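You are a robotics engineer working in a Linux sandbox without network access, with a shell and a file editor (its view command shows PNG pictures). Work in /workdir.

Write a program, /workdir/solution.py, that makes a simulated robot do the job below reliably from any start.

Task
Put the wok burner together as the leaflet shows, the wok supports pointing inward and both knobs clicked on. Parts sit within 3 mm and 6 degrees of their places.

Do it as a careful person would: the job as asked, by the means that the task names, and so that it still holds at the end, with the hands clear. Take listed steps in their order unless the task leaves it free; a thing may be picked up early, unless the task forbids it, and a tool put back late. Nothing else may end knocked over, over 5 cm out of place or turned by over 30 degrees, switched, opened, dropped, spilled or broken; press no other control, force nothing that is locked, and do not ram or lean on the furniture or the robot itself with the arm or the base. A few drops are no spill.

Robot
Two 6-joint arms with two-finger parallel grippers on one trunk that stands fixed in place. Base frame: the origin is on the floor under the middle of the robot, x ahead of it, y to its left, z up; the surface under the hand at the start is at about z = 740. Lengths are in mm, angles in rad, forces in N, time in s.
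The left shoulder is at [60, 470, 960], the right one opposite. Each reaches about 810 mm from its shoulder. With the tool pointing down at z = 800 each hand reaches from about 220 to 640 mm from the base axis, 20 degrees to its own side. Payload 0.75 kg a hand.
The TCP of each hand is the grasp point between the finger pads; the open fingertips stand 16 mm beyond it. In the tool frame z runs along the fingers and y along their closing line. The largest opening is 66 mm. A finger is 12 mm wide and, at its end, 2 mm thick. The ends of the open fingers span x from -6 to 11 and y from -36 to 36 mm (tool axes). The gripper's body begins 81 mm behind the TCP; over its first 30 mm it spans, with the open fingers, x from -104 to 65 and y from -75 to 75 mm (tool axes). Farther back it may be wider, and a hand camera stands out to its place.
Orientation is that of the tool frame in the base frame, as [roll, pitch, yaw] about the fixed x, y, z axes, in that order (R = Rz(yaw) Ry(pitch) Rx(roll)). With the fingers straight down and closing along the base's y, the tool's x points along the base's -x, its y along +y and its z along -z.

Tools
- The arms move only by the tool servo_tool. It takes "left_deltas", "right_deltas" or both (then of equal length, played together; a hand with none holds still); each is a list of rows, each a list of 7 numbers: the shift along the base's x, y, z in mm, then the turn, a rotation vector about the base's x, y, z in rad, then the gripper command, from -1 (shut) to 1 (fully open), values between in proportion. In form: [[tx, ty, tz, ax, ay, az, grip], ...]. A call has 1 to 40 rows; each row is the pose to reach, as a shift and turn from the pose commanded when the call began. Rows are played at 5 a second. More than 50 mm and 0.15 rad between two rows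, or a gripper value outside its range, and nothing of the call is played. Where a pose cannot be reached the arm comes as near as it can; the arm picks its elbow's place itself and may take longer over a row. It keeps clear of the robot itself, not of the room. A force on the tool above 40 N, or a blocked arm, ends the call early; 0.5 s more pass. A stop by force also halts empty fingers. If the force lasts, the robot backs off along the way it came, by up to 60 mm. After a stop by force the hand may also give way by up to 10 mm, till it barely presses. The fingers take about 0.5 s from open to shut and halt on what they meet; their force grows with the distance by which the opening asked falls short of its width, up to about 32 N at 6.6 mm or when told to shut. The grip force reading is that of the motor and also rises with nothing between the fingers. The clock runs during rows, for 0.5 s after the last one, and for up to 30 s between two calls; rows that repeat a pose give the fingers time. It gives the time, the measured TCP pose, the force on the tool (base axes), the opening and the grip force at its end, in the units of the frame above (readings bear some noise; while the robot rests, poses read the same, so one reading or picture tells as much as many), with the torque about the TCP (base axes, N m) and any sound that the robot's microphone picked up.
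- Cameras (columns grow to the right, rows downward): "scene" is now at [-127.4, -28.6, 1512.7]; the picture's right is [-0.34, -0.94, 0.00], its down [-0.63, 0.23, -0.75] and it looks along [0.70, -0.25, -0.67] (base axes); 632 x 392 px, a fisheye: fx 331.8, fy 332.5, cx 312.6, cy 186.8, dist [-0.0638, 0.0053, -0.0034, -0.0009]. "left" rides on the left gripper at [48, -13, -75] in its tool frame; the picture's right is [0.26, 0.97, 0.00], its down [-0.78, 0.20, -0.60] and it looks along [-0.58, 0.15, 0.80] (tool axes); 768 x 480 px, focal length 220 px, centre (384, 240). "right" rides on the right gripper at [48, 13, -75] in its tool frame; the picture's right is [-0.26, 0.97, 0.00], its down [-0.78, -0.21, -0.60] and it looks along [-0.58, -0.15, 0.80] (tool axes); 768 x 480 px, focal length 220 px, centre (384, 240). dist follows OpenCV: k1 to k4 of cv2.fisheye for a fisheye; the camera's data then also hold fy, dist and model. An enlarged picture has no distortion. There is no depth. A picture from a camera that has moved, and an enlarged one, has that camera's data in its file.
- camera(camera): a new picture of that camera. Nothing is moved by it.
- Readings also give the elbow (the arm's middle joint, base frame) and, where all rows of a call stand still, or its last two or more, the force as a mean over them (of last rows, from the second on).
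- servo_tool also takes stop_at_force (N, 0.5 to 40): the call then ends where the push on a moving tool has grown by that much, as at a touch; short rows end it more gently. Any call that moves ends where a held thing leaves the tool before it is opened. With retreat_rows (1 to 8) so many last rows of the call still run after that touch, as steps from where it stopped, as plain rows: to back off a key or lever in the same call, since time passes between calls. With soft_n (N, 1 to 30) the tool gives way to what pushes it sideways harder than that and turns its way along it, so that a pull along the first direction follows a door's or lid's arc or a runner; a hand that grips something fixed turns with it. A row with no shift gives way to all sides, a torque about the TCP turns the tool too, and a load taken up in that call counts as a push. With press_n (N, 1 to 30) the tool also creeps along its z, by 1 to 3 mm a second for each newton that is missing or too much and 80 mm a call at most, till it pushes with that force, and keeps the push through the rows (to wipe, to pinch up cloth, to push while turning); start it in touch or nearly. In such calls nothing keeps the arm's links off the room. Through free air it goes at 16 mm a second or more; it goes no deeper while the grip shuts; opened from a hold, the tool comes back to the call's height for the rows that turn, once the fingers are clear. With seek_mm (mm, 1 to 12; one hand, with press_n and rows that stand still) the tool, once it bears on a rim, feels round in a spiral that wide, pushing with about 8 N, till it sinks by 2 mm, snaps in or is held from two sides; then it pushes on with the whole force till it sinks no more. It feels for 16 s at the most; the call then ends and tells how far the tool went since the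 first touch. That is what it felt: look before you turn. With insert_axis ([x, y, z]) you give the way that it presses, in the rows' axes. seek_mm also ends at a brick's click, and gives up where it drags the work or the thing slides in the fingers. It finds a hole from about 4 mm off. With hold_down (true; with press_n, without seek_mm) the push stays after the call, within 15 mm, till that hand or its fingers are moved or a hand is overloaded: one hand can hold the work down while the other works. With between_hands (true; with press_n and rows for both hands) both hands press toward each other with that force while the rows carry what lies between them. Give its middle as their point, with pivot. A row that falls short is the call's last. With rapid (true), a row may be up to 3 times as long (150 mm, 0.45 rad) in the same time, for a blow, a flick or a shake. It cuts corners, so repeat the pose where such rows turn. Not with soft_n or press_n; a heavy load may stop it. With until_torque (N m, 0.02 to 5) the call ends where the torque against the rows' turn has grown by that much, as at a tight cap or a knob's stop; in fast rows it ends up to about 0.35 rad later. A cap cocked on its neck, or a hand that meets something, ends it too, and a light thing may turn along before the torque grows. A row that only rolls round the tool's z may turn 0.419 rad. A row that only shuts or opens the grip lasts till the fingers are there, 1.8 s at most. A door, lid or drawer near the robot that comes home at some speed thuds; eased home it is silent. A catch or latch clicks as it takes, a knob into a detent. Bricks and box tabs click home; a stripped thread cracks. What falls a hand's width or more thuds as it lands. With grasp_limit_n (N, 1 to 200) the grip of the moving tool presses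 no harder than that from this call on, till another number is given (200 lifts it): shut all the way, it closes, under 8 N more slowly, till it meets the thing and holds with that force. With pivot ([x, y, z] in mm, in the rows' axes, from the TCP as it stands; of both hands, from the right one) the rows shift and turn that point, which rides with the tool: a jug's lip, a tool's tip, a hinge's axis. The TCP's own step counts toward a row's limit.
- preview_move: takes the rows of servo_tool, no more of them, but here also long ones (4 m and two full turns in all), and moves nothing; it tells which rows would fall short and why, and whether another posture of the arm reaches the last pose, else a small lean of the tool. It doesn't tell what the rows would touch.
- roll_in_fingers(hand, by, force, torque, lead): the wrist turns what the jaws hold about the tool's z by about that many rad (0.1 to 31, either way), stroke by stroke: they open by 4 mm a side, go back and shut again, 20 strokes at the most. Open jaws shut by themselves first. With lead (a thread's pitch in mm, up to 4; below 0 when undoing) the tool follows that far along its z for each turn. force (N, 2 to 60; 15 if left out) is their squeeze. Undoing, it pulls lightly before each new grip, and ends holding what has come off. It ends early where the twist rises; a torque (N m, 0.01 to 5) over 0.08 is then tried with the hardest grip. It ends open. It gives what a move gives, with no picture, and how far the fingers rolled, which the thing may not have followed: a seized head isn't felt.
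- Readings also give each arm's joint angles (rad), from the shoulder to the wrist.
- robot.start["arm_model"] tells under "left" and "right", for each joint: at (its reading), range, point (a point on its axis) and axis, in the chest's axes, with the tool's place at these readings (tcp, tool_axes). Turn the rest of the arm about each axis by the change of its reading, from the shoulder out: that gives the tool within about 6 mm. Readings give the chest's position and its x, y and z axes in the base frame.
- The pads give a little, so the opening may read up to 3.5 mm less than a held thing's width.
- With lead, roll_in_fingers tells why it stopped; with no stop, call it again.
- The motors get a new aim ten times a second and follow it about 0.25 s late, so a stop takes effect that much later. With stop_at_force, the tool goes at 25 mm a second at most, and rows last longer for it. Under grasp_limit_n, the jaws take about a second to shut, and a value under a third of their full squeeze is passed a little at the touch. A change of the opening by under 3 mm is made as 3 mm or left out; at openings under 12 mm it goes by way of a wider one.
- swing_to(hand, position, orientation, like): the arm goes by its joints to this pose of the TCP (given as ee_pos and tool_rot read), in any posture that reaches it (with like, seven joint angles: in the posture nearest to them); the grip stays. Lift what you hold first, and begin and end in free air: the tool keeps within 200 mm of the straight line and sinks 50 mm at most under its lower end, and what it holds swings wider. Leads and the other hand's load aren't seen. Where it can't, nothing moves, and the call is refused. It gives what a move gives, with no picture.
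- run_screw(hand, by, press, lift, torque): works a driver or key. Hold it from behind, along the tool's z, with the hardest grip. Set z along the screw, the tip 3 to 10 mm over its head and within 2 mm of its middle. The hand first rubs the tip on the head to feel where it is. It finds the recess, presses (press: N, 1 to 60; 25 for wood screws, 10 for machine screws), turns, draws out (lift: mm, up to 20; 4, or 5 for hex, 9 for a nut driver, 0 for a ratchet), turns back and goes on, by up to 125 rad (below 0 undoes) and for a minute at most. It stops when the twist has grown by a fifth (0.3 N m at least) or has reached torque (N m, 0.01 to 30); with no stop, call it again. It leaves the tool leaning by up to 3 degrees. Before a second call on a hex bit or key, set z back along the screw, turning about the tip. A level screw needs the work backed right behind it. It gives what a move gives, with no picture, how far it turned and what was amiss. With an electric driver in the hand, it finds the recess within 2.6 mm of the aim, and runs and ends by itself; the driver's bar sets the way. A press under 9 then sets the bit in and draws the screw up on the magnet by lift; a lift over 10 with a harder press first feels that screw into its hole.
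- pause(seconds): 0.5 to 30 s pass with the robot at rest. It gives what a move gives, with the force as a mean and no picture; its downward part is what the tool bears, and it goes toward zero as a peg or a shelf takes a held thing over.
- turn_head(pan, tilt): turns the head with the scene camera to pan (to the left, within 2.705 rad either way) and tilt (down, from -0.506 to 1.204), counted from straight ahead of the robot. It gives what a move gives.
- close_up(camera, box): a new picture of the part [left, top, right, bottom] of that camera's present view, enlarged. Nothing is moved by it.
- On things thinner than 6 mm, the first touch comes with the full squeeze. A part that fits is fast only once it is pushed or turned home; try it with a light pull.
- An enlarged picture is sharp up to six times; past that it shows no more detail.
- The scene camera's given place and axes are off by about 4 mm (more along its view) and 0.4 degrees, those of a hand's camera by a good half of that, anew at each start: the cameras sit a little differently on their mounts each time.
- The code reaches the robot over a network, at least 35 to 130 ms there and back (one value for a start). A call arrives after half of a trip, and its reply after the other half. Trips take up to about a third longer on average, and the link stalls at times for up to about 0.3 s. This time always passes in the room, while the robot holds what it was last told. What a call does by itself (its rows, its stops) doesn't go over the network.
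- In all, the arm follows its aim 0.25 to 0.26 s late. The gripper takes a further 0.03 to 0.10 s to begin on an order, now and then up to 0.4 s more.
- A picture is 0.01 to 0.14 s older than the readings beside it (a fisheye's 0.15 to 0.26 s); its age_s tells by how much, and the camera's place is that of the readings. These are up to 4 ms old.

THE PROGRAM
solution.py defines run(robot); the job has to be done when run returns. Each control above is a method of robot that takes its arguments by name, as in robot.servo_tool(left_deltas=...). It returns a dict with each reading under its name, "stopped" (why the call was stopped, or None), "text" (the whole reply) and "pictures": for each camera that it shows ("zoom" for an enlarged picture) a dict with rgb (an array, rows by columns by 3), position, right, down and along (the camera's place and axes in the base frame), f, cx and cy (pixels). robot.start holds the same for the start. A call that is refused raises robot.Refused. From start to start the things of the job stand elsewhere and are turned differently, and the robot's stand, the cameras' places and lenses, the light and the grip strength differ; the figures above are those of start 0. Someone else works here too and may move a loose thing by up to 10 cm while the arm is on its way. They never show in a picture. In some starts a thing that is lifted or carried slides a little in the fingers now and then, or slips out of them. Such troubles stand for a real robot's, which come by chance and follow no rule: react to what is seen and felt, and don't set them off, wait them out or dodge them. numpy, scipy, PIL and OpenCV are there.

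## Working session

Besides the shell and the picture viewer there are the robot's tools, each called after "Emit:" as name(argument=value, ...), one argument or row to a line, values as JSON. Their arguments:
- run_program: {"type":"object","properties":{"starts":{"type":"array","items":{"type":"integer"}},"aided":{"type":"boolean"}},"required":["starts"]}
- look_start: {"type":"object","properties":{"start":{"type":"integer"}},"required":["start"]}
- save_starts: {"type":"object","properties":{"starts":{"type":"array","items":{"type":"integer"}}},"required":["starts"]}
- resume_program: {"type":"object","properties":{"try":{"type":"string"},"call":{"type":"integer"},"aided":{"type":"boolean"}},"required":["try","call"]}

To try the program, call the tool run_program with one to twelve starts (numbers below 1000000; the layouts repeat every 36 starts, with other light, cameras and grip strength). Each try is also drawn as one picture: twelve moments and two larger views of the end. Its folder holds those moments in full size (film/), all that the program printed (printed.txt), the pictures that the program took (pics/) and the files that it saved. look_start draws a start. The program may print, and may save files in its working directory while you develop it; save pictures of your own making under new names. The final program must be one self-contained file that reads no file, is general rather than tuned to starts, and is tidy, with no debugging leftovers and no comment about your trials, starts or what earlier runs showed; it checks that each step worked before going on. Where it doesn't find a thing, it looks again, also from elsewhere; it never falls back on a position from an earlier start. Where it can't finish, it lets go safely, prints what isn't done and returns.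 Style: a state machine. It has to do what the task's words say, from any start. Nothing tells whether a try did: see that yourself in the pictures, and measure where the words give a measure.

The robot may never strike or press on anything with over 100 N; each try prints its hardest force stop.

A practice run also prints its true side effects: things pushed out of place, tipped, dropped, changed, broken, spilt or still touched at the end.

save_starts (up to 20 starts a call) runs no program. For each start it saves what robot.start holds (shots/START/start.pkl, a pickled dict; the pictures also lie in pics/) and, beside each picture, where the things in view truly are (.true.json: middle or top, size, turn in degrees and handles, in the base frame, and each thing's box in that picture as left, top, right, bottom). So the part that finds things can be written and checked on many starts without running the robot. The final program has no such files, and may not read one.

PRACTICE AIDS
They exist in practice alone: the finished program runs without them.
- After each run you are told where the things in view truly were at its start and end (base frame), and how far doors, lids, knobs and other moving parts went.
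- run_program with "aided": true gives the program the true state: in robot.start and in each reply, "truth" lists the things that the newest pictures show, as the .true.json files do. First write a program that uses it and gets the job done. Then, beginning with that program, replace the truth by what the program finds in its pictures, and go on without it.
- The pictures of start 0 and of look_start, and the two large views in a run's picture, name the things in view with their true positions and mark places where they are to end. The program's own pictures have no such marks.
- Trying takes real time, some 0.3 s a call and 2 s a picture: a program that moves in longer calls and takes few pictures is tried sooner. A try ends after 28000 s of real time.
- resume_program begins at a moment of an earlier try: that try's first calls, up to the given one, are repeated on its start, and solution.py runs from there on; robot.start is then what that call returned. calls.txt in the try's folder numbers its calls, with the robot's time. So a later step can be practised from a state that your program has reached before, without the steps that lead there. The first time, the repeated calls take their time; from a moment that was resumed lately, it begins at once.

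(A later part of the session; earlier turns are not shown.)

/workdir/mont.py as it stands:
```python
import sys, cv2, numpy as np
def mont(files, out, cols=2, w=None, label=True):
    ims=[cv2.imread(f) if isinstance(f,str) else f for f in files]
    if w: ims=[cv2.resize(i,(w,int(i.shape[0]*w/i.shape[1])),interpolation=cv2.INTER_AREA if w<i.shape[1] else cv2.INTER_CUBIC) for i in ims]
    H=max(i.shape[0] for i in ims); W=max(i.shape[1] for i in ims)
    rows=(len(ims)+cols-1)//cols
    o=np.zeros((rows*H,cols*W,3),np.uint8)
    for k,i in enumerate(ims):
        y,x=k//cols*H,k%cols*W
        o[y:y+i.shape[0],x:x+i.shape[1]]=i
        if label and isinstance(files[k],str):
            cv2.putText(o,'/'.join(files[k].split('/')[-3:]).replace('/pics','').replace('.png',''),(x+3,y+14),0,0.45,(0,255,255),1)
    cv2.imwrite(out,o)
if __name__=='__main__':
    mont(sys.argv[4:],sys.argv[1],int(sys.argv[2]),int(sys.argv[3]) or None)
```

```bash
cd /workdir && cat src/a_geom.py src/b_shape.py src/c_vision.py
```

```text
import itertools
import math

import cv2
import numpy as np
from scipy.spatial import ConvexHull
from scipy.spatial.transform import Rotation

cv2.setNumThreads(1)

UP = np.array([0.0, 0.0, 1.0])
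DEG = math.pi / 180


# ---------------------------------------------------------------- rigid motions

def rot(vector):
    return cv2.Rodrigues(np.asarray(vector, float))[0]


def rotvec(matrix):
    return Rotation.from_matrix(matrix[:3, :3]).as_rotvec()


def pose(place=(0, 0, 0), turn=None):
    T = np.eye(4)
    T[:3, 3] = place
    if turn is not None:
        T[:3, :3] = turn
    return T


def upright(x, y, z, yaw=0.0):
    return pose((x, y, z), rot(UP * yaw))


def inv(T):
    return pose(-T[:3, :3].T @ T[:3, 3], T[:3, :3].T)


def apply(T, points):
    return np.asarray(points, float) @ T[:3, :3].T + T[:3, 3]


def shifted(T, shift):
    return pose(T[:3, 3] + shift, T[:3, :3])


def twist(pivot, shift, turn):
    """The motion that turns about the pivot and then shifts."""
    R = rot(turn)
    return pose(pivot - R @ pivot + shift, R)


def norm(v):
    return float(np.linalg.norm(v))


def unit(v):
    v = np.asarray(v, float)
    return v / np.maximum(np.linalg.norm(v, axis=-1, keepdims=True), 1e-12)


def wrap(angle, period=2 * math.pi):
    return (angle + period / 2) % period - period / 2


def yaw_of(T):
    return math.atan2(T[1, 0] - T[0, 1], T[0, 0] + T[1, 1])


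def angle_between(a, b):
    return math.atan2(norm(np.cross(a, b)), float(np.dot(a, b)))


def turn_onto(a, b):
    """The shortest rotation vector that takes direction a onto b."""
    return unit(np.cross(a, b)) * angle_between(a, b)


# ---------------------------------------------------------------- shapes

BLUE, BRASS, RED, BLACK, STEEL, WHITE, GREY = range(7)


class Shape:
    """A rigid body made of convex blocks and of bodies turned about upright axes."""

    def __init__(self, step=2.0):
        self.step = step
        self.edges = np.zeros((0, 13))     # point, tangent, the two face normals, paint
        self.cones = np.zeros((0, 7))      # x, y, r0, z0, r1, z1, paint
        self.planes = []                   # the faces of each block

    def _add_edges(self, points, tangents, first, second, paint):
        columns = [np.broadcast_to(c, points.shape) for c in (points, tangents, first, second)]
        self.edges = np.vstack([self.edges, np.c_[np.hstack(columns), np.full(len(points), paint)]])

    def block(self, corners, paint, drawn=True):
        corners = np.asarray(corners, float)
        hull = ConvexHull(corners)
        self.planes.append(np.unique(hull.equations.round(5), axis=0))
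        for i, neighbours in enumerate(hull.neighbors if drawn else ()):
            for k, j in enumerate(neighbours):
                first, second = hull.equations[[i, j], :3]
                if j > i and first @ second < 0.999:
                    a, b = corners[np.delete(hull.simplices[i], k)]
                    count = int(norm(b - a) / self.step)
                    along = (np.arange(count)[:, None] + 0.5) / max(count, 1)
                    self._add_edges(a + along * (b - a), unit(b - a), first, second, paint)
        return self

    def box(self, xs, ys, zs, paint, at=np.eye(4), bevel=0.0, drawn=True):
        corners = np.array(list(itertools.product(xs, ys, zs)), float)
        if bevel:
            inward = np.sign(corners.mean(0) - corners) * bevel
            corners = np.vstack([corners + inward * (1 - axis) for axis in np.eye(3)])
        return self.block(apply(at, corners), paint, drawn)

    def turned(self, profile, paint, x=0.0, y=0.0):
        """The profile lists (radius, height) upward along the outside."""
        profile = np.array(profile, float)
        run = unit(np.diff(profile, axis=0))
        normals = np.c_[run[:, 1], -run[:, 0]]
        for a, b in zip(profile, profile[1:]):
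            self.cones = np.vstack([self.cones, [x, y, *a, *b, paint]])
        closed = np.allclose(profile[0], profile[-1])
        for i in range(0 if closed else 1, len(profile) - 1):
            radius, z = profile[i]
            count = int(np.clip(2 * math.pi * radius / self.step, 20, 180))
            angles = np.arange(count) * 2 * math.pi / count
            out = np.c_[np.cos(angles), np.sin(angles), np.zeros(count)]
            faces = [out * n[0] + UP * n[1] for n in (normals[i - 1], normals[i])]
            self._add_edges(out * radius + [x, y, z], np.cross(UP, out), *faces, paint)
        return self

    def outline(self, eye):
        """Points on the contours as seen from the eye, before any hiding.

        Gives points, tangents, outward directions, paints and which are silhouettes."""
        e = self.edges
        sight = unit(eye - e[:, :3])
        first, second = (sight * e[:, 6:9]).sum(1), (sight * e[:, 9:12]).sum(1)
        sharp = (e[:, 6:9] * e[:, 9:12]).sum(1) < 0.8
        rim = first * second < 0
        keep = rim | (sharp & (np.minimum(first, second) > 0.1))
        rows = [np.c_[e[keep, :6], e[keep, 6:9] + e[keep, 9:12], e[keep, 12], rim[keep]]]
        for x, y, r0, z0, r1, z1, paint in self.cones:
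            length = math.hypot(r1 - r0, z1 - z0)
            count = int(length / self.step)
            far = math.hypot(eye[0] - x, eye[1] - y)
            if z1 <= z0 or count == 0 or far < 1e-6:
                continue
            cosine = (r0 + (r1 - r0) * (eye[2] - z0) / (z1 - z0)) / far
            if abs(cosine) >= 1:
                continue
            along = (np.arange(count)[:, None] + 0.5) / count
            for side in (-1, 1):
                angle = math.atan2(eye[1] - y, eye[0] - x) + side * math.acos(cosine)
                out = np.array([math.cos(angle), math.sin(angle), 0.0])
                a, b = out * r0 + [x, y, z0], out * r1 + [x, y, z1]
                rest = np.r_[(b - a) / length, out, paint, 1]
                rows.append(np.c_[a + along * (b - a), np.tile(rest, (count, 1))])
        rows = np.vstack(rows)
        return rows[:, :3], rows[:, 3:6], rows[:, 6:9], rows[:, 9].astype(int), rows[:, 10] > 0

    def first_hit(self, eye, points):
        """How far each ray from the eye gets, as a share of the way to its point."""
        ray = points - eye
        hit = np.full(len(points), np.inf)
        with np.errstate(divide="ignore", invalid="ignore"):
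            for planes in self.planes:
                rate = ray @ planes[:, :3].T
                share = -(planes[:, :3] @ eye + planes[:, 3]) / rate
                enter = np.where(rate < 0, share, 0).max(1)
                leave = np.where(rate >= 0, share, np.inf).min(1)
                hit = np.where((enter < leave) & (enter > 0), np.minimum(hit, enter), hit)
            if len(self.cones):
                x, y, r0, z0, r1, z1, _ = self.cones.T
                dx, dy, dz = ray.T[:, :, None]
                ex, ey = eye[0] - x, eye[1] - y
                flat = z0 == z1
                slope = np.where(flat, 0, (r1 - r0) / (z1 - z0))
                at_eye = r0 + slope * (eye[2] - z0)
                a = dx * dx + dy * dy - (slope * dz) ** 2
                b = dx * ex + dy * ey - slope * dz * at_eye
                root = np.sqrt(b * b - a * (ex * ex + ey * ey - at_eye ** 2))
                for share in ((-b - root) / a, (-b + root) / a):
                    z = eye[2] + share * dz
                    ok = ~flat & (share > 0) & ((z - z0) * (z - z1) <= 0)
                    hit = np.minimum(hit, np.where(ok, share, np.inf).min(1))
                share = (z0 - eye[2]) / dz
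                radius = np.hypot(ex + share * dx, ey + share * dy)
                ok = flat & (share > 0) & ((radius - r0) * (radius - r1) <= 0)
                hit = np.minimum(hit, np.where(ok, share, np.inf).min(1))
        return hit


# ---------------------------------------------------------------- pictures

def ramp(x, low, high):
    return np.clip((x - low) / (high - low), 0, 1)


def likeness(rgb, paint):
    """How much each colour, taken relative to the table's, looks like the paint (0 to 1)."""
    r, g, b = np.moveaxis(np.log(rgb + 0.04), -1, 0)
    light = (r + g + b) / 3
    cold, ruddy = b - (r + g) / 2, r - g
    plain = ramp(np.abs(cold - 0.15), 0.55, 0.35) * ramp(np.abs(ruddy + 0.04), 0.35, 0.2)
    if paint == BLUE:
        return ramp(b - r, 0.45, 0.75)
    if paint == BRASS:
        return ramp(-cold, 0.2, 0.5) * ramp(ruddy, 0.6, 0.45)
    if paint == RED:
        return ramp(ruddy, 0.3, 0.55)
    if paint == BLACK:
        return ramp(light, -0.85, -1.25) * ramp(np.abs(cold - 0.1), 0.65, 0.4) * ramp(ruddy, 0.45, 0.3)
    if paint == WHITE:
        return plain * ramp(light, -1.0, -0.6)
    return plain * ramp(light, -1.7, -1.2)


class View:
    """One picture, with its camera's pose as the robot reads it."""

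    def __init__(self, picture, white):
        self.image = picture["rgb"].astype(np.float32) / np.asarray(white, np.float32)
        axes = np.array([picture["right"], picture["down"], picture["along"]], float).T
        self.pose = pose(picture["position"], Rotation.from_matrix(axes).as_matrix())
        self.f = picture["f"]
        self.centre = np.array([picture["cx"], picture["cy"]]) - 0.5
        self.dist = picture.get("dist") if picture.get("model") == "fisheye" else None
        self.size = np.array(self.image.shape[1::-1])
        self.blurred = {}

    @property
    def eye(self):
        return self.pose[:3, 3]

    def project(self, points):
        q = (np.asarray(points, float) - self.eye) @ self.pose[:3, :3]
        flat = q[..., :2] / np.maximum(q[..., 2:], 1.0)
        if self.dist is not None:
            radius = np.linalg.norm(flat, axis=-1, keepdims=True) + 1e-9
            angle = np.arctan(radius)
            flat *= angle / radius * np.polyval([*self.dist[::-1], 1], angle ** 2)
        return flat * self.f + self.centre

    def rays(self, pixels):
        flat = (np.asarray(pixels, float) - self.centre) / self.f
        return np.concatenate([flat, np.ones_like(flat[..., :1])], -1) @ self.pose[:3, :3].T

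    def on_plane(self, pixels, z):
        rays = self.rays(pixels)
        return self.eye + rays * (z - self.eye[2]) / rays[..., 2:]

    def shows(self, pixels, margin=0):
        return ((pixels >= margin) & (pixels <= self.size - 1 - margin)).all(-1)

    def sample(self, pixels, blur=0.7):
        if blur not in self.blurred:
            self.blurred[blur] = cv2.GaussianBlur(self.image, (0, 0), blur)
        grid = np.ascontiguousarray(pixels, np.float32)
        return cv2.remap(self.blurred[blur], grid, None, cv2.INTER_LINEAR, borderMode=cv2.BORDER_REPLICATE)


class Contour:
    """The visible contour points of some bodies in one view, and the picture's edges near them."""

    def __init__(self, view, bodies, screens=(), creases=False):
        eye = view.eye
        pieces = []
        for shape, T in bodies:
            points, tangents, outward, paints, rims = shape.outline(apply(inv(T), eye))
            pieces.append((apply(T, points), tangents @ T[:3, :3].T, outward @ T[:3, :3].T, paints, rims))
        points, tangents, outward, paints, rims = map(np.concatenate, zip(*pieces))
        normals = np.cross(tangents, unit(points - eye))
        keep = (np.linalg.norm(normals, axis=1) > 0.2) & view.shows(view.project(points), 3)
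        keep &= ((points - eye) @ view.pose[:3, 2] > 15) & (rims | creases)
        normals = unit(normals) * np.sign((normals * outward).sum(1) + 1e-9)[:, None]
        points, normals, paints, rims, outward = (a[keep] for a in (points, normals, paints, rims, outward))
        probes = points + 0.25 * np.where(rims[:, None], normals, unit(outward))
        keep = np.ones(len(points), bool)
        for shape, T in (*screens, *bodies):
            back = inv(T)
            keep[keep] = shape.first_hit(apply(back, eye), apply(back, probes[keep])) > 1
        self.view = view
        self.points, self.normals, self.paints, self.rims = (a[keep] for a in (points, normals, paints, rims))
        self.pixels = view.project(self.points)
        plane = self.normals @ view.pose[:3, :2]
        self.across = unit(plane)
        self.gain = view.f / np.linalg.norm(plane, axis=1) / ((self.points - eye) @ view.pose[:3, 2])

    def search(self, reach, count=3):
        """Looks across the contour for edges, up to reach pixels away; keeps the likeliest."""
        if not len(self.points):
            self.offsets = self.merits = np.zeros((0, count))
            return self
        stride = 1 if reach <= 14 else 2 if reach <= 32 else 4
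        steps = np.arange(-int(reach / stride) - 4, int(reach / stride) + 5) * stride
        grid = self.pixels[:, None] + steps[None, :, None] * self.across[:, None]
        side = self.across[:, None, ::-1] * [1.5 * stride, -1.5 * stride]
        line = sum(self.view.sample(grid + k * side, 0.7 * stride) for k in (-1, 0, 1)) / 3
        slope = np.linalg.norm(line[:, 2:] - line[:, :-2], axis=2)
        level = np.linalg.norm(line[:, 1:-1], axis=2) + 0.25
        before, here, after = slope[:, 1:-3], slope[:, 2:-2], slope[:, 3:-1]
        merit = ramp(here / level[:, 2:-2], 0.015, 0.09) * ((here >= before) & (here > after))
        for paint in np.unique(self.paints):
            rows = self.paints == paint
            like = likeness(line[rows], paint)
            inside = np.maximum(like[:, :-6], like[:, 1:-5])
            outside = np.minimum(like[:, 6:], like[:, 5:-1])
            if paint in (BLUE, BRASS, RED, BLACK):
                fits = np.where(self.rims[rows, None], inside * (1 - 0.8 * outside), 0.6 * inside * outside)
            else:
                fits = 0.2 + 0.8 * inside if paint == STEEL else inside
            merit[rows] *= fits
        merit *= self.view.shows(grid[:, 3:-3], 2)
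        places = steps[3:-3] + stride * 0.5 * (before - after) / np.minimum(before - 2 * here + after, -1e-6)
        best = np.argsort(-merit * (1 - 0.3 * np.abs(steps[3:-3]) / reach), axis=1)[:, :count]
        self.offsets = np.take_along_axis(places, best, 1)
        self.merits = np.take_along_axis(merit, best, 1)
        return self

    def jacobian(self, pivot):
        """Pixels across the contour for a shift of the bodies and a turn about the pivot."""
        return np.c_[self.normals, np.cross(self.points - pivot, self.normals)] * self.gain[:, None]


def agreement(offsets, merits, expected, width):
    """For each contour point the edge that agrees best with the expected offset, and its weight."""
    weights = merits / (1 + ((offsets - expected[:, None]) / width) ** 2) ** 2
    best = weights.argmax(1)[:, None]
    return np.take_along_axis(offsets, best, 1)[:, 0], np.take_along_axis(weights, best, 1)[:, 0]
```

```bash
cd /workdir && cat src/d_parts.py src/e_arm.py exp.py dev.py fitlib.py
```

```text
# ---------------------------------------------------------------- the parts (mm, z up from their feet)

POST, PEG_FOOT, RAIL_TOP = 90.0, 71.5, 25.0
STEM_X, STEM_Y, VALVE_TOP = -124.0, 34.0, 31.5
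PIN_CIRCLE = 46.0


def frame_shape():
    s = Shape(3.0)
    for k in range(4):
        side = upright(0, 0, 0, k * math.pi / 2)
        corner = side @ upright(POST, POST, 0, math.pi / 4)
        s.box((-10.75, 10.75), (-10.75, 10.75), (1.2, 71.3), BLUE, corner, bevel=1.0)
        s.box((-5.95, 5.95), (-5.95, 5.95), (70, 90), BLUE, corner)
        s.box((84.1, 95.9), (-88, 88), (14, 24.8), BLUE, side)
        s.box((87.5, 93.5), (-6, 6), (24, 34), BLUE, side, drawn=False)
    s.box((-112, 88), (-6.5, 6.5), (13.9, 24.3), BLUE)
    s.box((-6.2, 6.2), (-88, 88), (13.9, 24.3), BLUE)
    s.turned([(8.9, 24), (8.9, 55.3), (6.9, 57.3), (0, 57.3)], BRASS)
    s.box((-137.8, -110.3), (-54.8, 54.8), (0, 31.3), BRASS, bevel=1.8)
    for y in (-STEM_Y, STEM_Y):
        s.turned([(3.5, 31), (3.5, 46.2), (2.5, 47.2), (0, 47.2)], STEEL, STEM_X, y)
    return s


def finger_shape(gap, grown=0.0):
    s = Shape(2.0)
    g = grown
    for side in (-1, 1):
        def at(rows):
            return [(x, side * (gap / 2 + y), z) for x, y, z in rows]
        tip = [(x, y, 16 + g) for x in (-0.8 - g, 8.6 + g) for y in (0, 0.4 + g)]
        neck = [(x, y, -45) for x in (-13.5 - g, 21.7 + g) for y in (0, 24 + g)]
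        bulge = [(21 + (10 + g) * math.cos(a), y, -54 + (10 + g) * math.sin(a))
                 for a in np.arange(8) * math.pi / 4 for y in (0, 24)]
        s.block(at(tip + neck), BLACK)
        s.block(at(bulge + [(-16, 0, -45), (-18, 0, -60), (-18, 24, -60)]), BLACK, drawn=False)
        s.block(at(itertools.product((-16, 24), (0, 26), (-58, -85))), BLACK, drawn=False)
    return s


# ---------------------------------------------------------------- the arms

SIDES = ("left", "right")
DEAD_BAND = np.array([2.5, 14.0, 10.0, 3.0, 4.0, 3.0]) * 1e-3    # rad by which friction makes a joint lag


def spin(angle, axis):
    """Rotation matrices about y (axis 1) or z (axis 2) for an array of angles."""
    i, j = (2, 0) if axis == 1 else (0, 1)
    R = np.zeros(np.shape(angle) + (3, 3))
    R[..., axis, axis] = 1
    R[..., i, i] = R[..., j, j] = np.cos(angle)
    R[..., j, i] = np.sin(angle)
    R[..., i, j] = -R[..., j, i]
    return R


def tool_turn(heading, lean):
    """Fingers down, leaning toward the heading; the camera looks that way from behind them."""
    return spin(heading, 2) @ spin(math.pi - np.asarray(lean), 1)


class Chain:
    """An arm's geometry. Joints: waist, shoulder, elbow, forearm roll, wrist bend, tool roll."""

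    def __init__(self, start, side):
        model = start["arm_model"][side]
        points = np.array(model["point"]) + start["chest position"]
        upper = points[3] - points[1]
        self.shoulder = points[1]
        self.upper, self.fore = norm(upper), norm(points[5] - points[3])
        self.hand = norm(np.array(model["tcp"]) + start["chest position"] - points[5])
        self.crook = angle_between(upper, UP) - model["at"][1]
        self.limits = np.array(model["range"])[[0, 1, 3, 4, 5, 6]]

    def forward(self, q, jacobian=False):
        waist = spin(q[0], 2)
        elbow = self.shoulder + waist @ spin(q[1] + self.crook, 1)[:, 2] * self.upper
        fore = waist @ spin(q[1] + q[2], 1)
        wrist = elbow + fore[:, 2] * self.fore
        rolled = fore @ spin(q[3], 2)
        R = rolled @ spin(q[4], 1) @ spin(q[5], 2)
        T = pose(wrist + R[:, 2] * self.hand, R)
        if not jacobian:
            return T
        axes = np.array([UP, waist[:, 1], waist[:, 1], fore[:, 2], rolled[:, 1], R[:, 2]])
        pivots = np.array([self.shoulder, self.shoulder, elbow, wrist, wrist, wrist])
        return np.vstack([np.cross(axes, T[:3, 3] - pivots).T, axes.T])

    def inverse(self, T):
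        """Joints for one pose or many, and the millimetres of reach that are left."""
        R = T[..., :3, :3]
        x, y, z = np.moveaxis(T[..., :3, 3] - R[..., 2] * self.hand - self.shoulder, -1, 0)
        wanted = np.sqrt(x * x + y * y + z * z)
        far = np.clip(wanted, 40, self.upper + self.fore - 2)
        rise = np.arctan2(np.hypot(x, y), z)
        upper = rise - np.arccos((far ** 2 + self.upper ** 2 - self.fore ** 2) / (2 * far * self.upper))
        fore = rise + np.arccos((far ** 2 + self.fore ** 2 - self.upper ** 2) / (2 * far * self.fore))
        waist, shoulder = np.arctan2(y, x), upper - self.crook
        W = np.swapaxes(spin(waist, 2) @ spin(fore, 1), -1, -2) @ R
        q = [waist, shoulder, fore - shoulder, np.arctan2(W[..., 1, 2], W[..., 0, 2]),
             np.arccos(np.clip(W[..., 2, 2], -1, 1)), np.arctan2(W[..., 2, 1], -W[..., 2, 0])]
        return np.stack(q, -1), self.upper + self.fore - wanted

    def strain(self, T):
        """A cost that grows near the end of the reach, a joint's limit or a straight wrist."""
        q, spare = self.inverse(T)
        room = np.minimum(q - self.limits[:, 0], self.limits[:, 1] - q).min(-1)
        bend = q[..., 4]
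        cost = (3 * ramp(spare, 45, 12) ** 2 + 3 * ramp(bend, 0.55, 0.2) ** 2 + 3 * ramp(room, 0.5, 0.15) ** 2
                + 0.25 * q[..., 3] ** 2 + 0.12 * q[..., 5] ** 2)
        return np.where((spare > 11) & (bend > 0.2) & (room > 0.15), cost, np.inf)


class Link:
    """The robot with its latest readings."""

    def __init__(self, robot):
        self.robot = robot
        self.readings = robot.start

    def call(self, control, **arguments):
        reply = getattr(self.robot, control)(**arguments)
        if "left_ee_pos" in reply:
            self.readings = reply
        return reply


class Arm:
    """Moves one arm by its joints, leading each by its friction, and learns how its readings err."""

    def __init__(self, link, side):
        self.link, self.side = link, side
        self.chain = Chain(link.robot.start, side)
        self.lead = np.zeros(6)         # command minus reading
        self.opening = 66.0             # the commanded opening
        self.sightings = []             # (joints, true pose) pairs
        self.errors = np.zeros(6)       # true minus read joint angles
        self.mount = np.zeros(3)        # the camera's true place minus its given one, in tool axes

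    def reading(self, name):
        return self.link.readings[f"{self.side}_{name}"]

    @property
    def read(self):
        return pose(self.reading("ee_pos"), Rotation.from_euler("xyz", self.reading("tool_rot")).as_matrix())

    @property
    def joints(self):
        return self.chain.inverse(self.read)[0]

    @property
    def gap(self):
        return self.reading("finger_gap")

    @property
    def tool(self):
        """Where the tool is believed to be."""
        return self.chain.forward(self.joints + self.errors)

    def learn(self, true_tool):
        """Takes note that the tool is really there now."""
        self.errors = self.chain.inverse(true_tool)[0] - self.joints

    def solve(self, T):
        return self.chain.inverse(T)[0] - self.errors

    def play(self, path, opening=None, rest=0, pressing=False, **options):
        """Plays a list of joint aims, one a row, and tells why it stopped early, if it did."""
        if opening is not None:
            self.opening = opening
        grip = float(np.clip(self.opening / 33 - 1, -1, 1))
        path = list(path) + [path[-1]] * rest
        while path:
            origin = self.chain.forward(self.joints + self.lead)
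            rows = []
            while path and len(rows) < 40 and (not rows or norm(rows[-1][3:6]) < 2.4):
                aim = path.pop(0)
                T = self.chain.forward(aim)
                rows.append([*map(float, T[:3, 3] - origin[:3, 3]), *map(float, rotvec(T @ inv(origin))), grip])
            reply = self.link.call("servo_tool", **{f"{self.side}_deltas": rows}, **options)
            if "commanded pose is now the measured one" in reply["text"]:
                self.lead = np.zeros(6)
            else:
                self.lead = aim - self.joints
                if not (pressing or path):
                    self.lead = np.clip(self.lead, -DEAD_BAND, DEAD_BAND)
            if reply["stopped"]:
                return reply["stopped"]
        return None

    def follow(self, corners, speed=40.0, **options):
        """Goes through the given joint positions, at about speed millimetres a row."""
        corners = [self.joints, *corners]
        dense = [corners[0]]
        for a, b in zip(corners, corners[1:]):
            count = int(np.abs(b - a).max() / 0.02) + 1
            dense += [a + (b - a) * (k + 1) / count for k in range(count)]
        poses = [self.chain.forward(q) for q in dense]
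        length = np.cumsum([0] + [max(norm(B[:3, 3] - A[:3, 3]), 330 * norm(rotvec(B @ inv(A))), 130 * np.abs(b - a).max())
                                  for A, B, a, b in zip(poses, poses[1:], dense, dense[1:])])
        count = int(length[-1] / speed + 1.6) if length[-1] > speed / 2 else 1
        paces = np.minimum(1, 0.45 * np.minimum(np.arange(count, 0, -1), np.arange(1, count + 1)))
        while length[-1] / paces.sum() * paces.max() > speed:
            paces = np.insert(paces, len(paces) // 2, 1.0)
        marks = np.cumsum(paces) / paces.sum() * length[-1]
        aims = np.array([np.interp(marks, length, column) for column in np.array(dense).T]).T
        lead, reached, path = self.lead.copy(), corners[0].copy(), []
        for aim in aims:
            moving = np.abs(aim - reached) > 0.0006
            lead = np.where(moving, np.sign(aim - reached) * DEAD_BAND, lead)
            reached = np.where(moving, aim, reached)
            path.append(reached + lead)
        return self.play(self.thinned(path), **options)

    def thinned(self, path):
        """Puts in more rows wherever two would lie too far apart."""
        rows, last = [], self.joints + self.lead
        for aim in path:
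            A, B = self.chain.forward(last), self.chain.forward(aim)
            count = int(max(norm(B[:3, 3] - A[:3, 3]) / 47, norm(rotvec(B @ inv(A))) / 0.14)) + 1
            rows += [last + (aim - last) * (k + 1) / count for k in range(count)]
            last = aim
        return rows

    def line(self, start, end):
        """Joint positions along a straight move of the tool."""
        turn, shift = rotvec(end @ inv(start)), end[:3, 3] - start[:3, 3]
        count = int(max(norm(shift) / 15, norm(turn) / 0.06)) + 1
        shares = (np.arange(count) + 1) / count
        return [self.solve(twist(start[:3, 3], shift * s, turn * s) @ start) for s in shares]

    def glide(self, goal, speed=25.0, **options):
        return self.follow(self.line(self.tool, goal), speed, **options)

    def fingers(self, opening, rest=0, **options):
        return self.play([self.joints + self.lead], opening, rest, **options)

import pickle
np.set_printoptions(precision=2,suppress=True,linewidth=200)
LOG=[]
def snap(link,cam,box=None,tag=''):
    r=link.call('camera',camera=cam) if box is None else link.call('close_up',camera=cam,box=[float(x) for x in box])
    p=list(r['pictures'].values())[0]
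    q=dict(p); q['rgb']=cv2.imencode('.png',p['rgb'])[1]
    LOG.append(dict(tag=tag,cam=cam,pic=q,state={k:v for k,v in link.readings.items() if k not in('pictures','truth')},truth=r.get('truth')))
    return p
def zoom_at(link,cam,p,P,rad,tag):
    v=View(p,[1,1,1]); u=v.project(P); w=float(np.clip(rad*v.f/((P-v.eye)@v.pose[:3,2]),v.size[1]/12,v.size[1]/2-1)); hw=np.array([min(w*(1.6 if cam!='scene' else 1),383),w])
    u=np.clip(u,hw,v.size-hw); return snap(link,cam,np.r_[u-hw,u+hw],tag)
def run(robot):
    link=Link(robot); A={s:Arm(link,s) for s in SIDES}; T=robot.start['truth']
    try:
        park={s:pose([250,430*k,1050],tool_turn(0,0)) for s,k in zip(SIDES,(1,-1))}
        for s in SIDES: A[s].follow([A[s].solve(park[s])])
        link.call('turn_head',pan=-0.1,tilt=0.88); p=snap(link,'scene',tag='scene')
        for n in ('burner head','enamel drip pan','wind ring','wok support'):
            t=[t for t in T if t['name']==n][0]; zoom_at(link,'scene',p,np.array(t['centre']),t['size'][0]*.6,n)
        for n,rad,up in (('burner head',62,60),('enamel drip pan',85,70),('wind ring',95,110),('wok support',45,50),('red valve knob',25,40),('black valve knob',25,40),('large flame cap',25,40),('small flame cap',22,40)):
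            t=min([t for t in T if t['name']==n],key=lambda t:abs(t['centre'][0]-430)+abs(abs(t['centre'][1])-400)); P=np.array(t['centre'],float); s='left' if P[1]>-60 else 'right'; a=A[s]
            d=P-a.chain.shoulder; az=math.atan2(d[1],d[0]); first=True
            for dz,lean in ((-60,0),(-30,20),(0,-15),(40,25),(75,10),(0,30)):
                R=tool_turn(az+dz*DEG,lean*DEG); G=pose(P+[0,0,up+t['size'][2]/2]-unit(R[:,0]*-1*[1,1,0])*up*0.5,R)
                if not np.isfinite(a.chain.strain(G)): print('skip',n,dz,lean); continue
                up1=a.tool.copy(); up1[2,3]=max(up1[2,3],930); up2=G.copy(); up2[2,3]=max(G[2,3],930)
                r=a.follow(a.line(a.tool,up1)+[a.solve(up2)]+a.line(up2,G))
                e=a.tool; print(n,dz,lean,r,link.readings['t'],'err',e[:3,3]-G[:3,3],np.degrees(rotvec(e@inv(G))),(a.joints-a.solve(G))*1e3)
                p=snap(link,s,tag=n+' wide'); zoom_at(link,s,p,P,rad+6,n)
            up1=a.tool.copy(); up1[2,3]=950; a.follow(a.line(a.tool,up1)+[a.solve(park[s])])
    finally: pickle.dump(LOG,open('log.pkl','wb'))
import glob, pickle, json, time, sys
for f in sorted(glob.glob('/workdir/src/[a-y]_*.py')): exec(compile(open(f).read(),f,'exec'))
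from mont import mont
np.set_printoptions(precision=2,suppress=True,linewidth=200)
def loadpic(f):
    d=json.load(open(f.replace('.png','.json'))); d['rgb']=cv2.imread(f)[:,:,::-1].copy(); return d
def guess_white(rgb):
    a=rgb[::4,::4].reshape(-1,3).astype(float)+1
    m=(a[:,2]/a[:,0]>0.6)&(a[:,2]/a[:,0]<1.15)&(a.sum(1)>180)
    return np.median(a[m],0)
def mkview(p): 
    v=View(p,guess_white(p['rgb'][:p['rgb'].shape[0]//2])); v.rgb=p['rgb']; return v
def draw(view,bodies,screens=(),k=1,creases=True,crop=None,reach=None):
    im=np.clip(view.image*170,0,255).astype(np.uint8)[:,:,::-1].copy()
    o=np.zeros(2)
    if crop is not None: im=im[crop[1]:crop[3],crop[0]:crop[2]]; o=np.array(crop[:2])
    im=cv2.resize(im,None,fx=k,fy=k,interpolation=cv2.INTER_CUBIC)
    c=Contour(view,bodies,screens,creases)
    ok=np.ones(len(c.points))
    if reach: c.search(reach); ok=agreement(c.offsets,c.merits,np.zeros(len(ok)),1.5)[1]
    for p,r,w in zip(c.pixels,c.rims,ok):
        q=((p-o+0.5)*k-0.5)*16
        cv2.circle(im,(int(q[0]),int(q[1])),12,((0,255,0) if r else (255,255,0)) if w>0.3 else (255,0,255),-1,cv2.LINE_AA,4)
    return im
from dev import *
def fit0(views,bodies,pivot,sig,reaches,screens=(),creases=False,M=None):
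    M=np.eye(4) if M is None else M
    for reach in reaches:
        cs=[Contour(v,[(s,M@T) for s,T in bodies],screens,creases and reach<8).search(reach) for v in views]
        pv=apply(M,pivot); J=np.vstack([c.jacobian(pv) for c in cs]); O=np.vstack([c.offsets for c in cs]); W=np.vstack([c.merits for c in cs])
        P=np.diag(1/np.array(sig)**2); x0=np.r_[pv-pivot,rotvec(M)]; x=np.zeros(6)
        for width in np.geomspace(reach*.7,max(reach*.2,0.8),6):
            o,w=agreement(O,W,J@x,width); w=w/max(width/3,1)**2/4
            x=np.linalg.solve(J.T@(J*w[:,None])+P,J.T@(w*o)-P@x0)
        M=twist(pv,x[:3],x[3:])@M
    o,w=agreement(O,W,J@x,1.5)
    return M,w.mean() if len(w) else 0,len(w)
def bundle(make,par,free,obs,iters=4,reach=4,creases=False,sig=1.0):
    """obs: list of [views,T,screens]; optimises shape parameters and per-observation poses."""
    from scipy.spatial import cKDTree
    par=dict(par)
    for it in range(iters):
        sh=make(**par); alt=[make(**{**par,k:par[k]+0.02}) for k in free]
        H=np.eye(len(free))/sig**2; g=np.zeros(len(free)); tot=[]
        for ob in obs:
            views,T,scr=ob[:3]
            M,q,n=fit0(views,[(sh,T)],T[:3,3],[20]*3+[.3]*3,[reach,3],scr,creases); T=ob[1]=M@T; tot.append(q)
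            A=[];Wt=[];Oo=[]
            for v in views:
                c=Contour(v,[(sh,T)],scr,creases).search(reach)
                if len(c.points)<5: continue
                o,w=agreement(c.offsets,c.merits,np.zeros(len(c.points)),max(1,reach/3))
                D=[]
                for a in alt:
                    P,Tn,*_=a.outline(apply(inv(T),v.eye)); P=apply(T,P); d,i=cKDTree(P).query(c.points)
                    D.append(np.where(d<0.1,((P[i]-c.points)*c.normals).sum(1),0)*c.gain/0.02)
                A.append(np.c_[np.array(D).T,c.jacobian(T[:3,3])]);Wt.append(w);Oo.append(o)
            if not A: continue
            A=np.vstack(A);w=np.concatenate(Wt);o=np.concatenate(Oo)
            N=A.T@(A*w[:,None]); b=A.T@(w*o); k=len(free)
            S=np.linalg.inv(N[k:,k:]+np.diag([1e-3]*3+[1]*3))
            H+=N[:k,:k]-N[:k,k:]@S@N[k:,:k]; g+=b[:k]-N[:k,k:]@S@b[k:]
        d=np.linalg.solve(H,g)
        for k,x in zip(free,d): par[k]+=x
        print(it,'q %.3f'%np.mean(tot),{k:round(float(par[k]),2) for k in free},flush=True)
    print('sd',dict(zip(free,np.sqrt(np.diag(np.linalg.inv(H))).round(2).tolist())))
    return par
```

```bash
cd /workdir && head -60 runs/006_start16/printed.txt; echo; head -30 runs/006_start0/printed.txt; ls runs/006_start16; head -30 runs/006_start16/calls.txt | cut -c1-300
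```

```text
burner head -60 0 None 11.6 err [-5.64  1.36 -7.7 ] [0.62 1.83 0.09] [ -0.3   16.01   2.41 -14.21  12.96   5.08]
burner head -30 20 None 14.6 err [-2.82  2.4  -5.4 ] [ 0.78  0.6  -0.24] [-1.14  7.99  5.53  7.84  2.61 -2.7 ]
burner head 0 -15 None 18.1 err [-0.54  3.05 -5.6 ] [ 1.18  0.55 -0.45] [-0.42 15.16 -2.25 10.21  8.26  3.14]
burner head 40 25 None 21.7 err [-0.97 -0.17 -6.5 ] [1.18 0.11 0.1 ] [ -7.42  20.91  -7.62  13.15  11.29 -14.36]
burner head 75 10 None 24.8 err [-2.25  2.55 -6.2 ] [ 1.38  0.4  -0.18] [-4.52 13.82  1.01  9.81  9.44 -4.79]
burner head 0 30 None 29.1 err [ 0.06  1.75 -8.2 ] [ 0.05  1.18 -0.19] [ 11.94  20.75  -1.12 -76.83  -3.2   80.97]
enamel drip pan -60 0 None 35.6 err [-5.96 -1.95 -7.9 ] [-0.7   1.06  0.45] [ 2.47  5.76 18.42 -5.84 -2.66 -2.87]
enamel drip pan -30 20 None 39.1 err [-5.18 -0.54 -8.7 ] [-0.25  0.95  0.02] [ 2.38 10.32 13.07  0.48 -6.07  3.59]
enamel drip pan 0 -15 None 42.8 err [ -2.22  -0.03 -10.9 ] [0.29 1.47 0.13] [-2.92 26.76 -8.67 10.18  5.21 -8.98]
enamel drip pan 40 25 None 47.0 err [ -6.12  -1.86 -10.8 ] [ 0.02  1.4  -0.11] [-3.69 14.27 14.39  7.27 -2.15 -7.71]
enamel drip pan 75 10 None 50.5 err [ -6.54  -2.91 -13.4 ] [-0.24  1.84 -0.09] [-3.93 18.95 13.38  0.79  0.42 -2.6 ]
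enamel drip pan 0 30 None 55.4 err [-5.92  0.87 -9.4 ] [-0.4   1.47  0.23] [ 5.16 13.91  6.24 -0.27  6.44  1.5 ]
skip wind ring -60 0
wind ring -30 20 None 62.1 err [ -1.59   1.96 -11.9 ] [0.45 1.21 0.12] [ 2.58 18.03  5.88 -2.02 -1.2   1.34]
skip wind ring 0 -15
wind ring 40 25 None 65.6 err [ -0.93   2.02 -11.8 ] [ 1.32  0.91 -0.04] [-0.59 21.92 -1.1   6.09  6.52  0.8 ]
skip wind ring 75 10
wind ring 0 30 None 68.3 err [ -1.21   0.62 -13.9 ] [ 0.82  1.29 -0.05] [-0.21 26.02 -1.79  0.18  2.36  0.75]
wok support -60 0 None 75.6 err [-7.98  1.43 -6.6 ] [-0.09  1.46  0.05] [ 3.25  5.55 18.43 -6.15  1.13  6.15]
wok support -30 20 None 79.0 err [-7.11  2.35 -2.5 ] [-0.12  1.32 -0.27] [ 8.12 -2.77 11.78 -0.36 17.24  8.59]
wok support 0 -15 None 82.7 err [-3.42  2.12 -5.1 ] [ 0.81  0.56 -0.44] [-2.84  6.86 10.58 13.77 -5.23 -3.01]
wok support 40 25 None 86.8 err [-5.83  1.39 -7.3 ] [1.21 0.77 0.3 ] [-10.81  14.3   10.98  28.68   9.81 -36.78]
wok support 75 10 None 90.3 err [-3.82  0.95 -9.3 ] [ 0.17  1.21 -0.04] [ 1.13 19.06  4.75 -4.44 -3.63  4.02]
skip wok support 0 30
red valve knob -60 0 None 97.9 err [-3.74 -1.12 -4.4 ] [ 0.63  1.56 -0.22] [-7.51 17.13 -8.51  4.12 20.59 -6.74]
red valve knob -30 20 None 101.6 err [-6.35  3.13 -6.6 ] [ 0.37  0.72 -0.25] [  4.82   9.65  17.32 -12.98 -10.06  24.71]
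red valve knob 0 -15 None 105.5 err [-7.68  4.83 -6.7 ] [ 0.69  1.05 -0.1 ] [ 2.41  7.06 23.53  7.24 -9.39 -1.07]
red valve knob 40 25 None 109.8 err [-4.94  3.11 -5.2 ] [1.04 1.16 0.69] [ -4.68  13.24   1.76 -12.87  17.41   1.49]
red valve knob 75 10 None 113.5 err [-0.85  0.91 -7.1 ] [ 0.86  0.41 -0.19] [ -4.32  21.9   -2.47  16.57  -3.76 -14.21]
skip red valve knob 0 30
black valve knob -60 0 None 121.0 err [-7.09  0.64 -8.1 ] [ 0.12  2.08 -0.39] [ 0.41 13.71  3.38 -6.89 18.66  9.95]
black valve knob -30 20 None 124.8 err [-3.78  0.14 -9.6 ] [ 0.12  0.62 -0.16] [ -0.89  13.75  10.67  -5.75 -12.29   8.98]
black valve knob 0 -15 None 129.1 err [ -3.23   1.26 -11.5 ] [ 0.78  1.04 -0.03] [-2.2  22.05 -0.08  7.46 -0.73 -3.89]
black valve knob 40 25 None 133.6 err [ -5.2   1.  -10.8] [1.06 1.13 0.37] [ -6.79  20.13   2.51  13.75  10.54 -19.22]
black valve knob 75 10 None 137.3 err [ -1.15  -0.77 -12.6 ] [ 0.67  0.96 -0.19] [ -3.86  31.67 -15.38   4.94   3.88  -1.94]
black valve knob 0 30 None 142.5 err [ -6.33   3.66 -14.4 ] [0.72 1.38 0.18] [  1.26  21.81  12.35  22.43  -7.51 -20.41]
large flame cap -60 0 None 149.8 err [ -1.51  -0.44 -11.3 ] [ 0.32  1.33 -0.03] [ -1.87  30.46 -13.79   1.06   7.15  -1.98]
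large flame cap -30 20 None 153.7 err [-6.11  1.92 -9.8 ] [0.28 1.54 0.15] [ 1.68 15.33  8.32  5.    2.76 -5.4 ]
large flame cap 0 -15 None 157.5 err [-1.33 -0.16  0.9 ] [-0.33  0.63 -1.46] [-0.42  1.22 -3.88 -1.29 11.99 26.57]
large flame cap 40 25 None 162.1 err [-0.55  0.33  7.8 ] [ 0.24 -1.21  0.77] [ -6.71 -20.5   11.77  29.33   5.55 -41.81]
large flame cap 75 10 None 165.6 err [ -5.76   5.43 -20.8 ] [0.14 1.94 1.36] [ 10.17  38.55   7.01  -8.92 -11.2  -10.63]
skip large flame cap 0 30
small flame cap -60 0 None 172.3 err [-11.03   1.59 -10.4 ] [-0.42  1.73  0.18] [12.27 17.55 20.4   3.39 -7.01  6.59]
small flame cap -30 20 None 176.1 err [ -9.01  -0.68 -11.1 ] [-0.76  1.46 -0.37] [ 12.23  24.56  14.21 -23.31  -1.64  40.87]
small flame cap 0 -15 None 180.0 err [ -9.26  -4.92 -11.9 ] [-0.55  1.7   0.54] [ -3.93  21.37  23.19  -6.06 -13.4   -9.4 ]
small flame cap 40 25 None 184.5 err [ -8.84  -0.78 -13.1 ] [-0.64  1.71  0.22] [  3.92  28.7   14.58   3.44 -15.02  -9.83]
small flame cap 75 10 None 188.2 err [ -8.9  -1.3 -10.9] [-0.76  1.79 -0.1 ] [  4.45  20.73  15.12 -12.89  -6.    15.04]
skip small flame cap 0 30

burner head -60 0 None 12.2 err [-3.1   3.41 -3.3 ] [ 0.44  1.9  -0.61] [  9.14   8.84  -1.17 -22.16  20.67  31.6 ]
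burner head -30 20 None 15.4 err [-0.06  0.36 -4.8 ] [0.39 0.15 0.19] [-1.56 11.79  0.77  3.66 -7.75 -5.51]
burner head 0 -15 None 19.0 err [ 1.74  1.65 -4.6 ] [ 0.82 -0.09 -0.37] [ 0.17 13.6  -4.03 12.03  0.61  0.69]
burner head 40 25 None 22.8 err [-1.66  2.02 -6.2 ] [1.43 0.08 0.13] [ -7.01  17.64  -2.33  10.17  13.88 -11.53]
burner head 75 10 None 25.9 err [ 0.93  1.75 -5.7 ] [1.14 0.29 0.12] [ 1.31 18.48 -7.76  5.59  9.62 -2.19]
burner head 0 30 None 30.4 err [-0.66  1.65 -7.  ] [ 0.58  0.89 -0.17] [  5.95  17.94  -0.9  -43.1    0.79  47.03]
enamel drip pan -60 0 None 37.4 err [-3.88 -1.28 -5.7 ] [-0.84  0.99  0.34] [ 3.28  8.92  3.95 -9.08  8.2   0.76]
enamel drip pan -30 20 None 41.0 err [-1.27 -0.66 -6.1 ] [-0.25  0.66  0.11] [-0.64 12.5  -0.93  1.45  0.06 -3.53]
enamel drip pan 0 -15 None 44.8 err [-1.32 -0.25 -5.6 ] [ 0.49  0.86 -0.36] [-4.62 12.82 -3.02 12.16  2.42 -1.88]
enamel drip pan 40 25 None 49.2 err [-3.01  0.33 -6.9 ] [0.48 1.42 0.2 ] [-3.31 16.5  -4.71  9.47 16.22 -6.41]
enamel drip pan 75 10 None 52.7 err [ -1.6  -2.1 -10.3] [0.2  0.99 0.  ] [-5.69 20.73 -1.63  6.41 -0.91 -8.56]
enamel drip pan 0 30 None 57.7 err [-1.52 -0.35 -6.6 ] [-0.75  0.72  0.04] [  3.94  14.15  -2.96 -31.87   4.54  28.61]
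wind ring -60 0 None 65.3 err [ -3.62   2.29 -14.1 ] [0.68 1.24 0.09] [  0.56  14.04  23.08  -0.42 -12.42  -0.88]
wind ring -30 20 None 67.9 err [ -3.3    2.97 -15.  ] [ 0.87  1.65 -0.11] [ 2.56 23.71  9.81 -0.7   0.06  5.08]
wind ring 0 -15 None 70.9 err [ -2.09   2.38 -12.6 ] [ 0.76  1.16 -0.09] [ 1.44 16.47 16.46  0.32 -8.73  3.13]
wind ring 40 25 None 74.2 err [ -3.43   3.87 -16.4 ] [1.42 1.47 0.2 ] [ 0.59 24.74 12.29 -0.47 -0.4  -3.11]
wind ring 75 10 None 77.0 err [ -1.85   2.67 -12.7 ] [1.09 1.04 0.06] [ 0.77 18.04 10.38  1.2  -2.1  -0.81]
wind ring 0 30 None 81.0 err [ -3.49   2.38 -10.9 ] [0.65 1.26 0.08] [ 0.97 14.5  10.77 -5.07 -0.67  2.43]
wok support -60 0 None 88.4 err [-5.79  1.37 -5.2 ] [0.55 1.31 0.51] [ -2.49  10.72   7.76   4.42   6.23 -14.5 ]
wok support -30 20 None 91.7 err [-5.27 -0.74 -5.6 ] [0.46 0.87 0.11] [ -9.88   9.62  10.6   10.64  -9.18 -18.58]
wok support 0 -15 None 95.7 err [-4.55  3.9  -3.7 ] [ 0.42  0.6  -0.43] [ 3.04  2.17 16.19  7.01 -6.2   5.86]
wok support 40 25 None 99.9 err [-5.87  3.29 -4.5 ] [1.14 0.76 0.02] [ -7.97   7.2   12.29  10.4   10.59 -13.62]
wok support 75 10 None 103.5 err [-3.35  2.15 -6.5 ] [0.75 0.96 0.03] [-1.17 17.08  3.68  4.72  1.16 -4.93]
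skip wok support 0 30
red valve knob -60 0 None 111.5 err [-5.05  3.05 -3.3 ] [ 0.1   1.29 -0.54] [  5.76   4.47   9.04 -14.94   6.8   26.42]
red valve knob -30 20 None 115.3 err [-4.58  2.8  -2.5 ] [0.04 0.84 0.19] [  5.11   0.43  11.73 -10.98   4.43  10.16]
red valve knob 0 -15 None 119.3 err [-2.45  4.17 -3.8 ] [ 0.8   0.44 -0.15] [ 1.36  6.98  8.71  9.42 -1.49 -2.79]
red valve knob 40 25 None 123.9 err [-1.3   3.24 -2.8 ] [1.24 0.43 0.33] [-2.4   9.91 -2.85 -9.38 18.09  8.05]
red valve knob 75 10 None 127.7 err [-4.27  0.98 -2.6 ] [0.41 0.09 0.21] [ -8.67   1.59  11.1    7.82  -3.37 -19.16]
skip red valve knob 0 30
calls.txt
film
film.png
log.pkl
pics
printed.txt
solution.py
1 2.8 s servo_tool
2 5.2 s servo_tool
3 6.5 s turn_head
4 6.6 s camera
5 6.7 s close_up
6 6.8 s close_up
7 7.0 s close_up
8 7.1 s close_up
9 11.6 s servo_tool
10 11.6 s camera
11 11.8 s close_up
12 14.6 s servo_tool
13 14.7 s camera
14 14.8 s close_up
15 18.1 s servo_tool
16 18.2 s camera
17 18.3 s close_up
18 21.7 s servo_tool
19 21.8 s camera
20 21.9 s close_up
21 24.8 s servo_tool
22 24.9 s camera
23 25.0 s close_up
24 29.1 s servo_tool
25 29.2 s camera
26 29.3 s close_up
27 32.4 s servo_tool
28 35.6 s servo_tool
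29 35.7 s camera
30 35.8 s close_up
```

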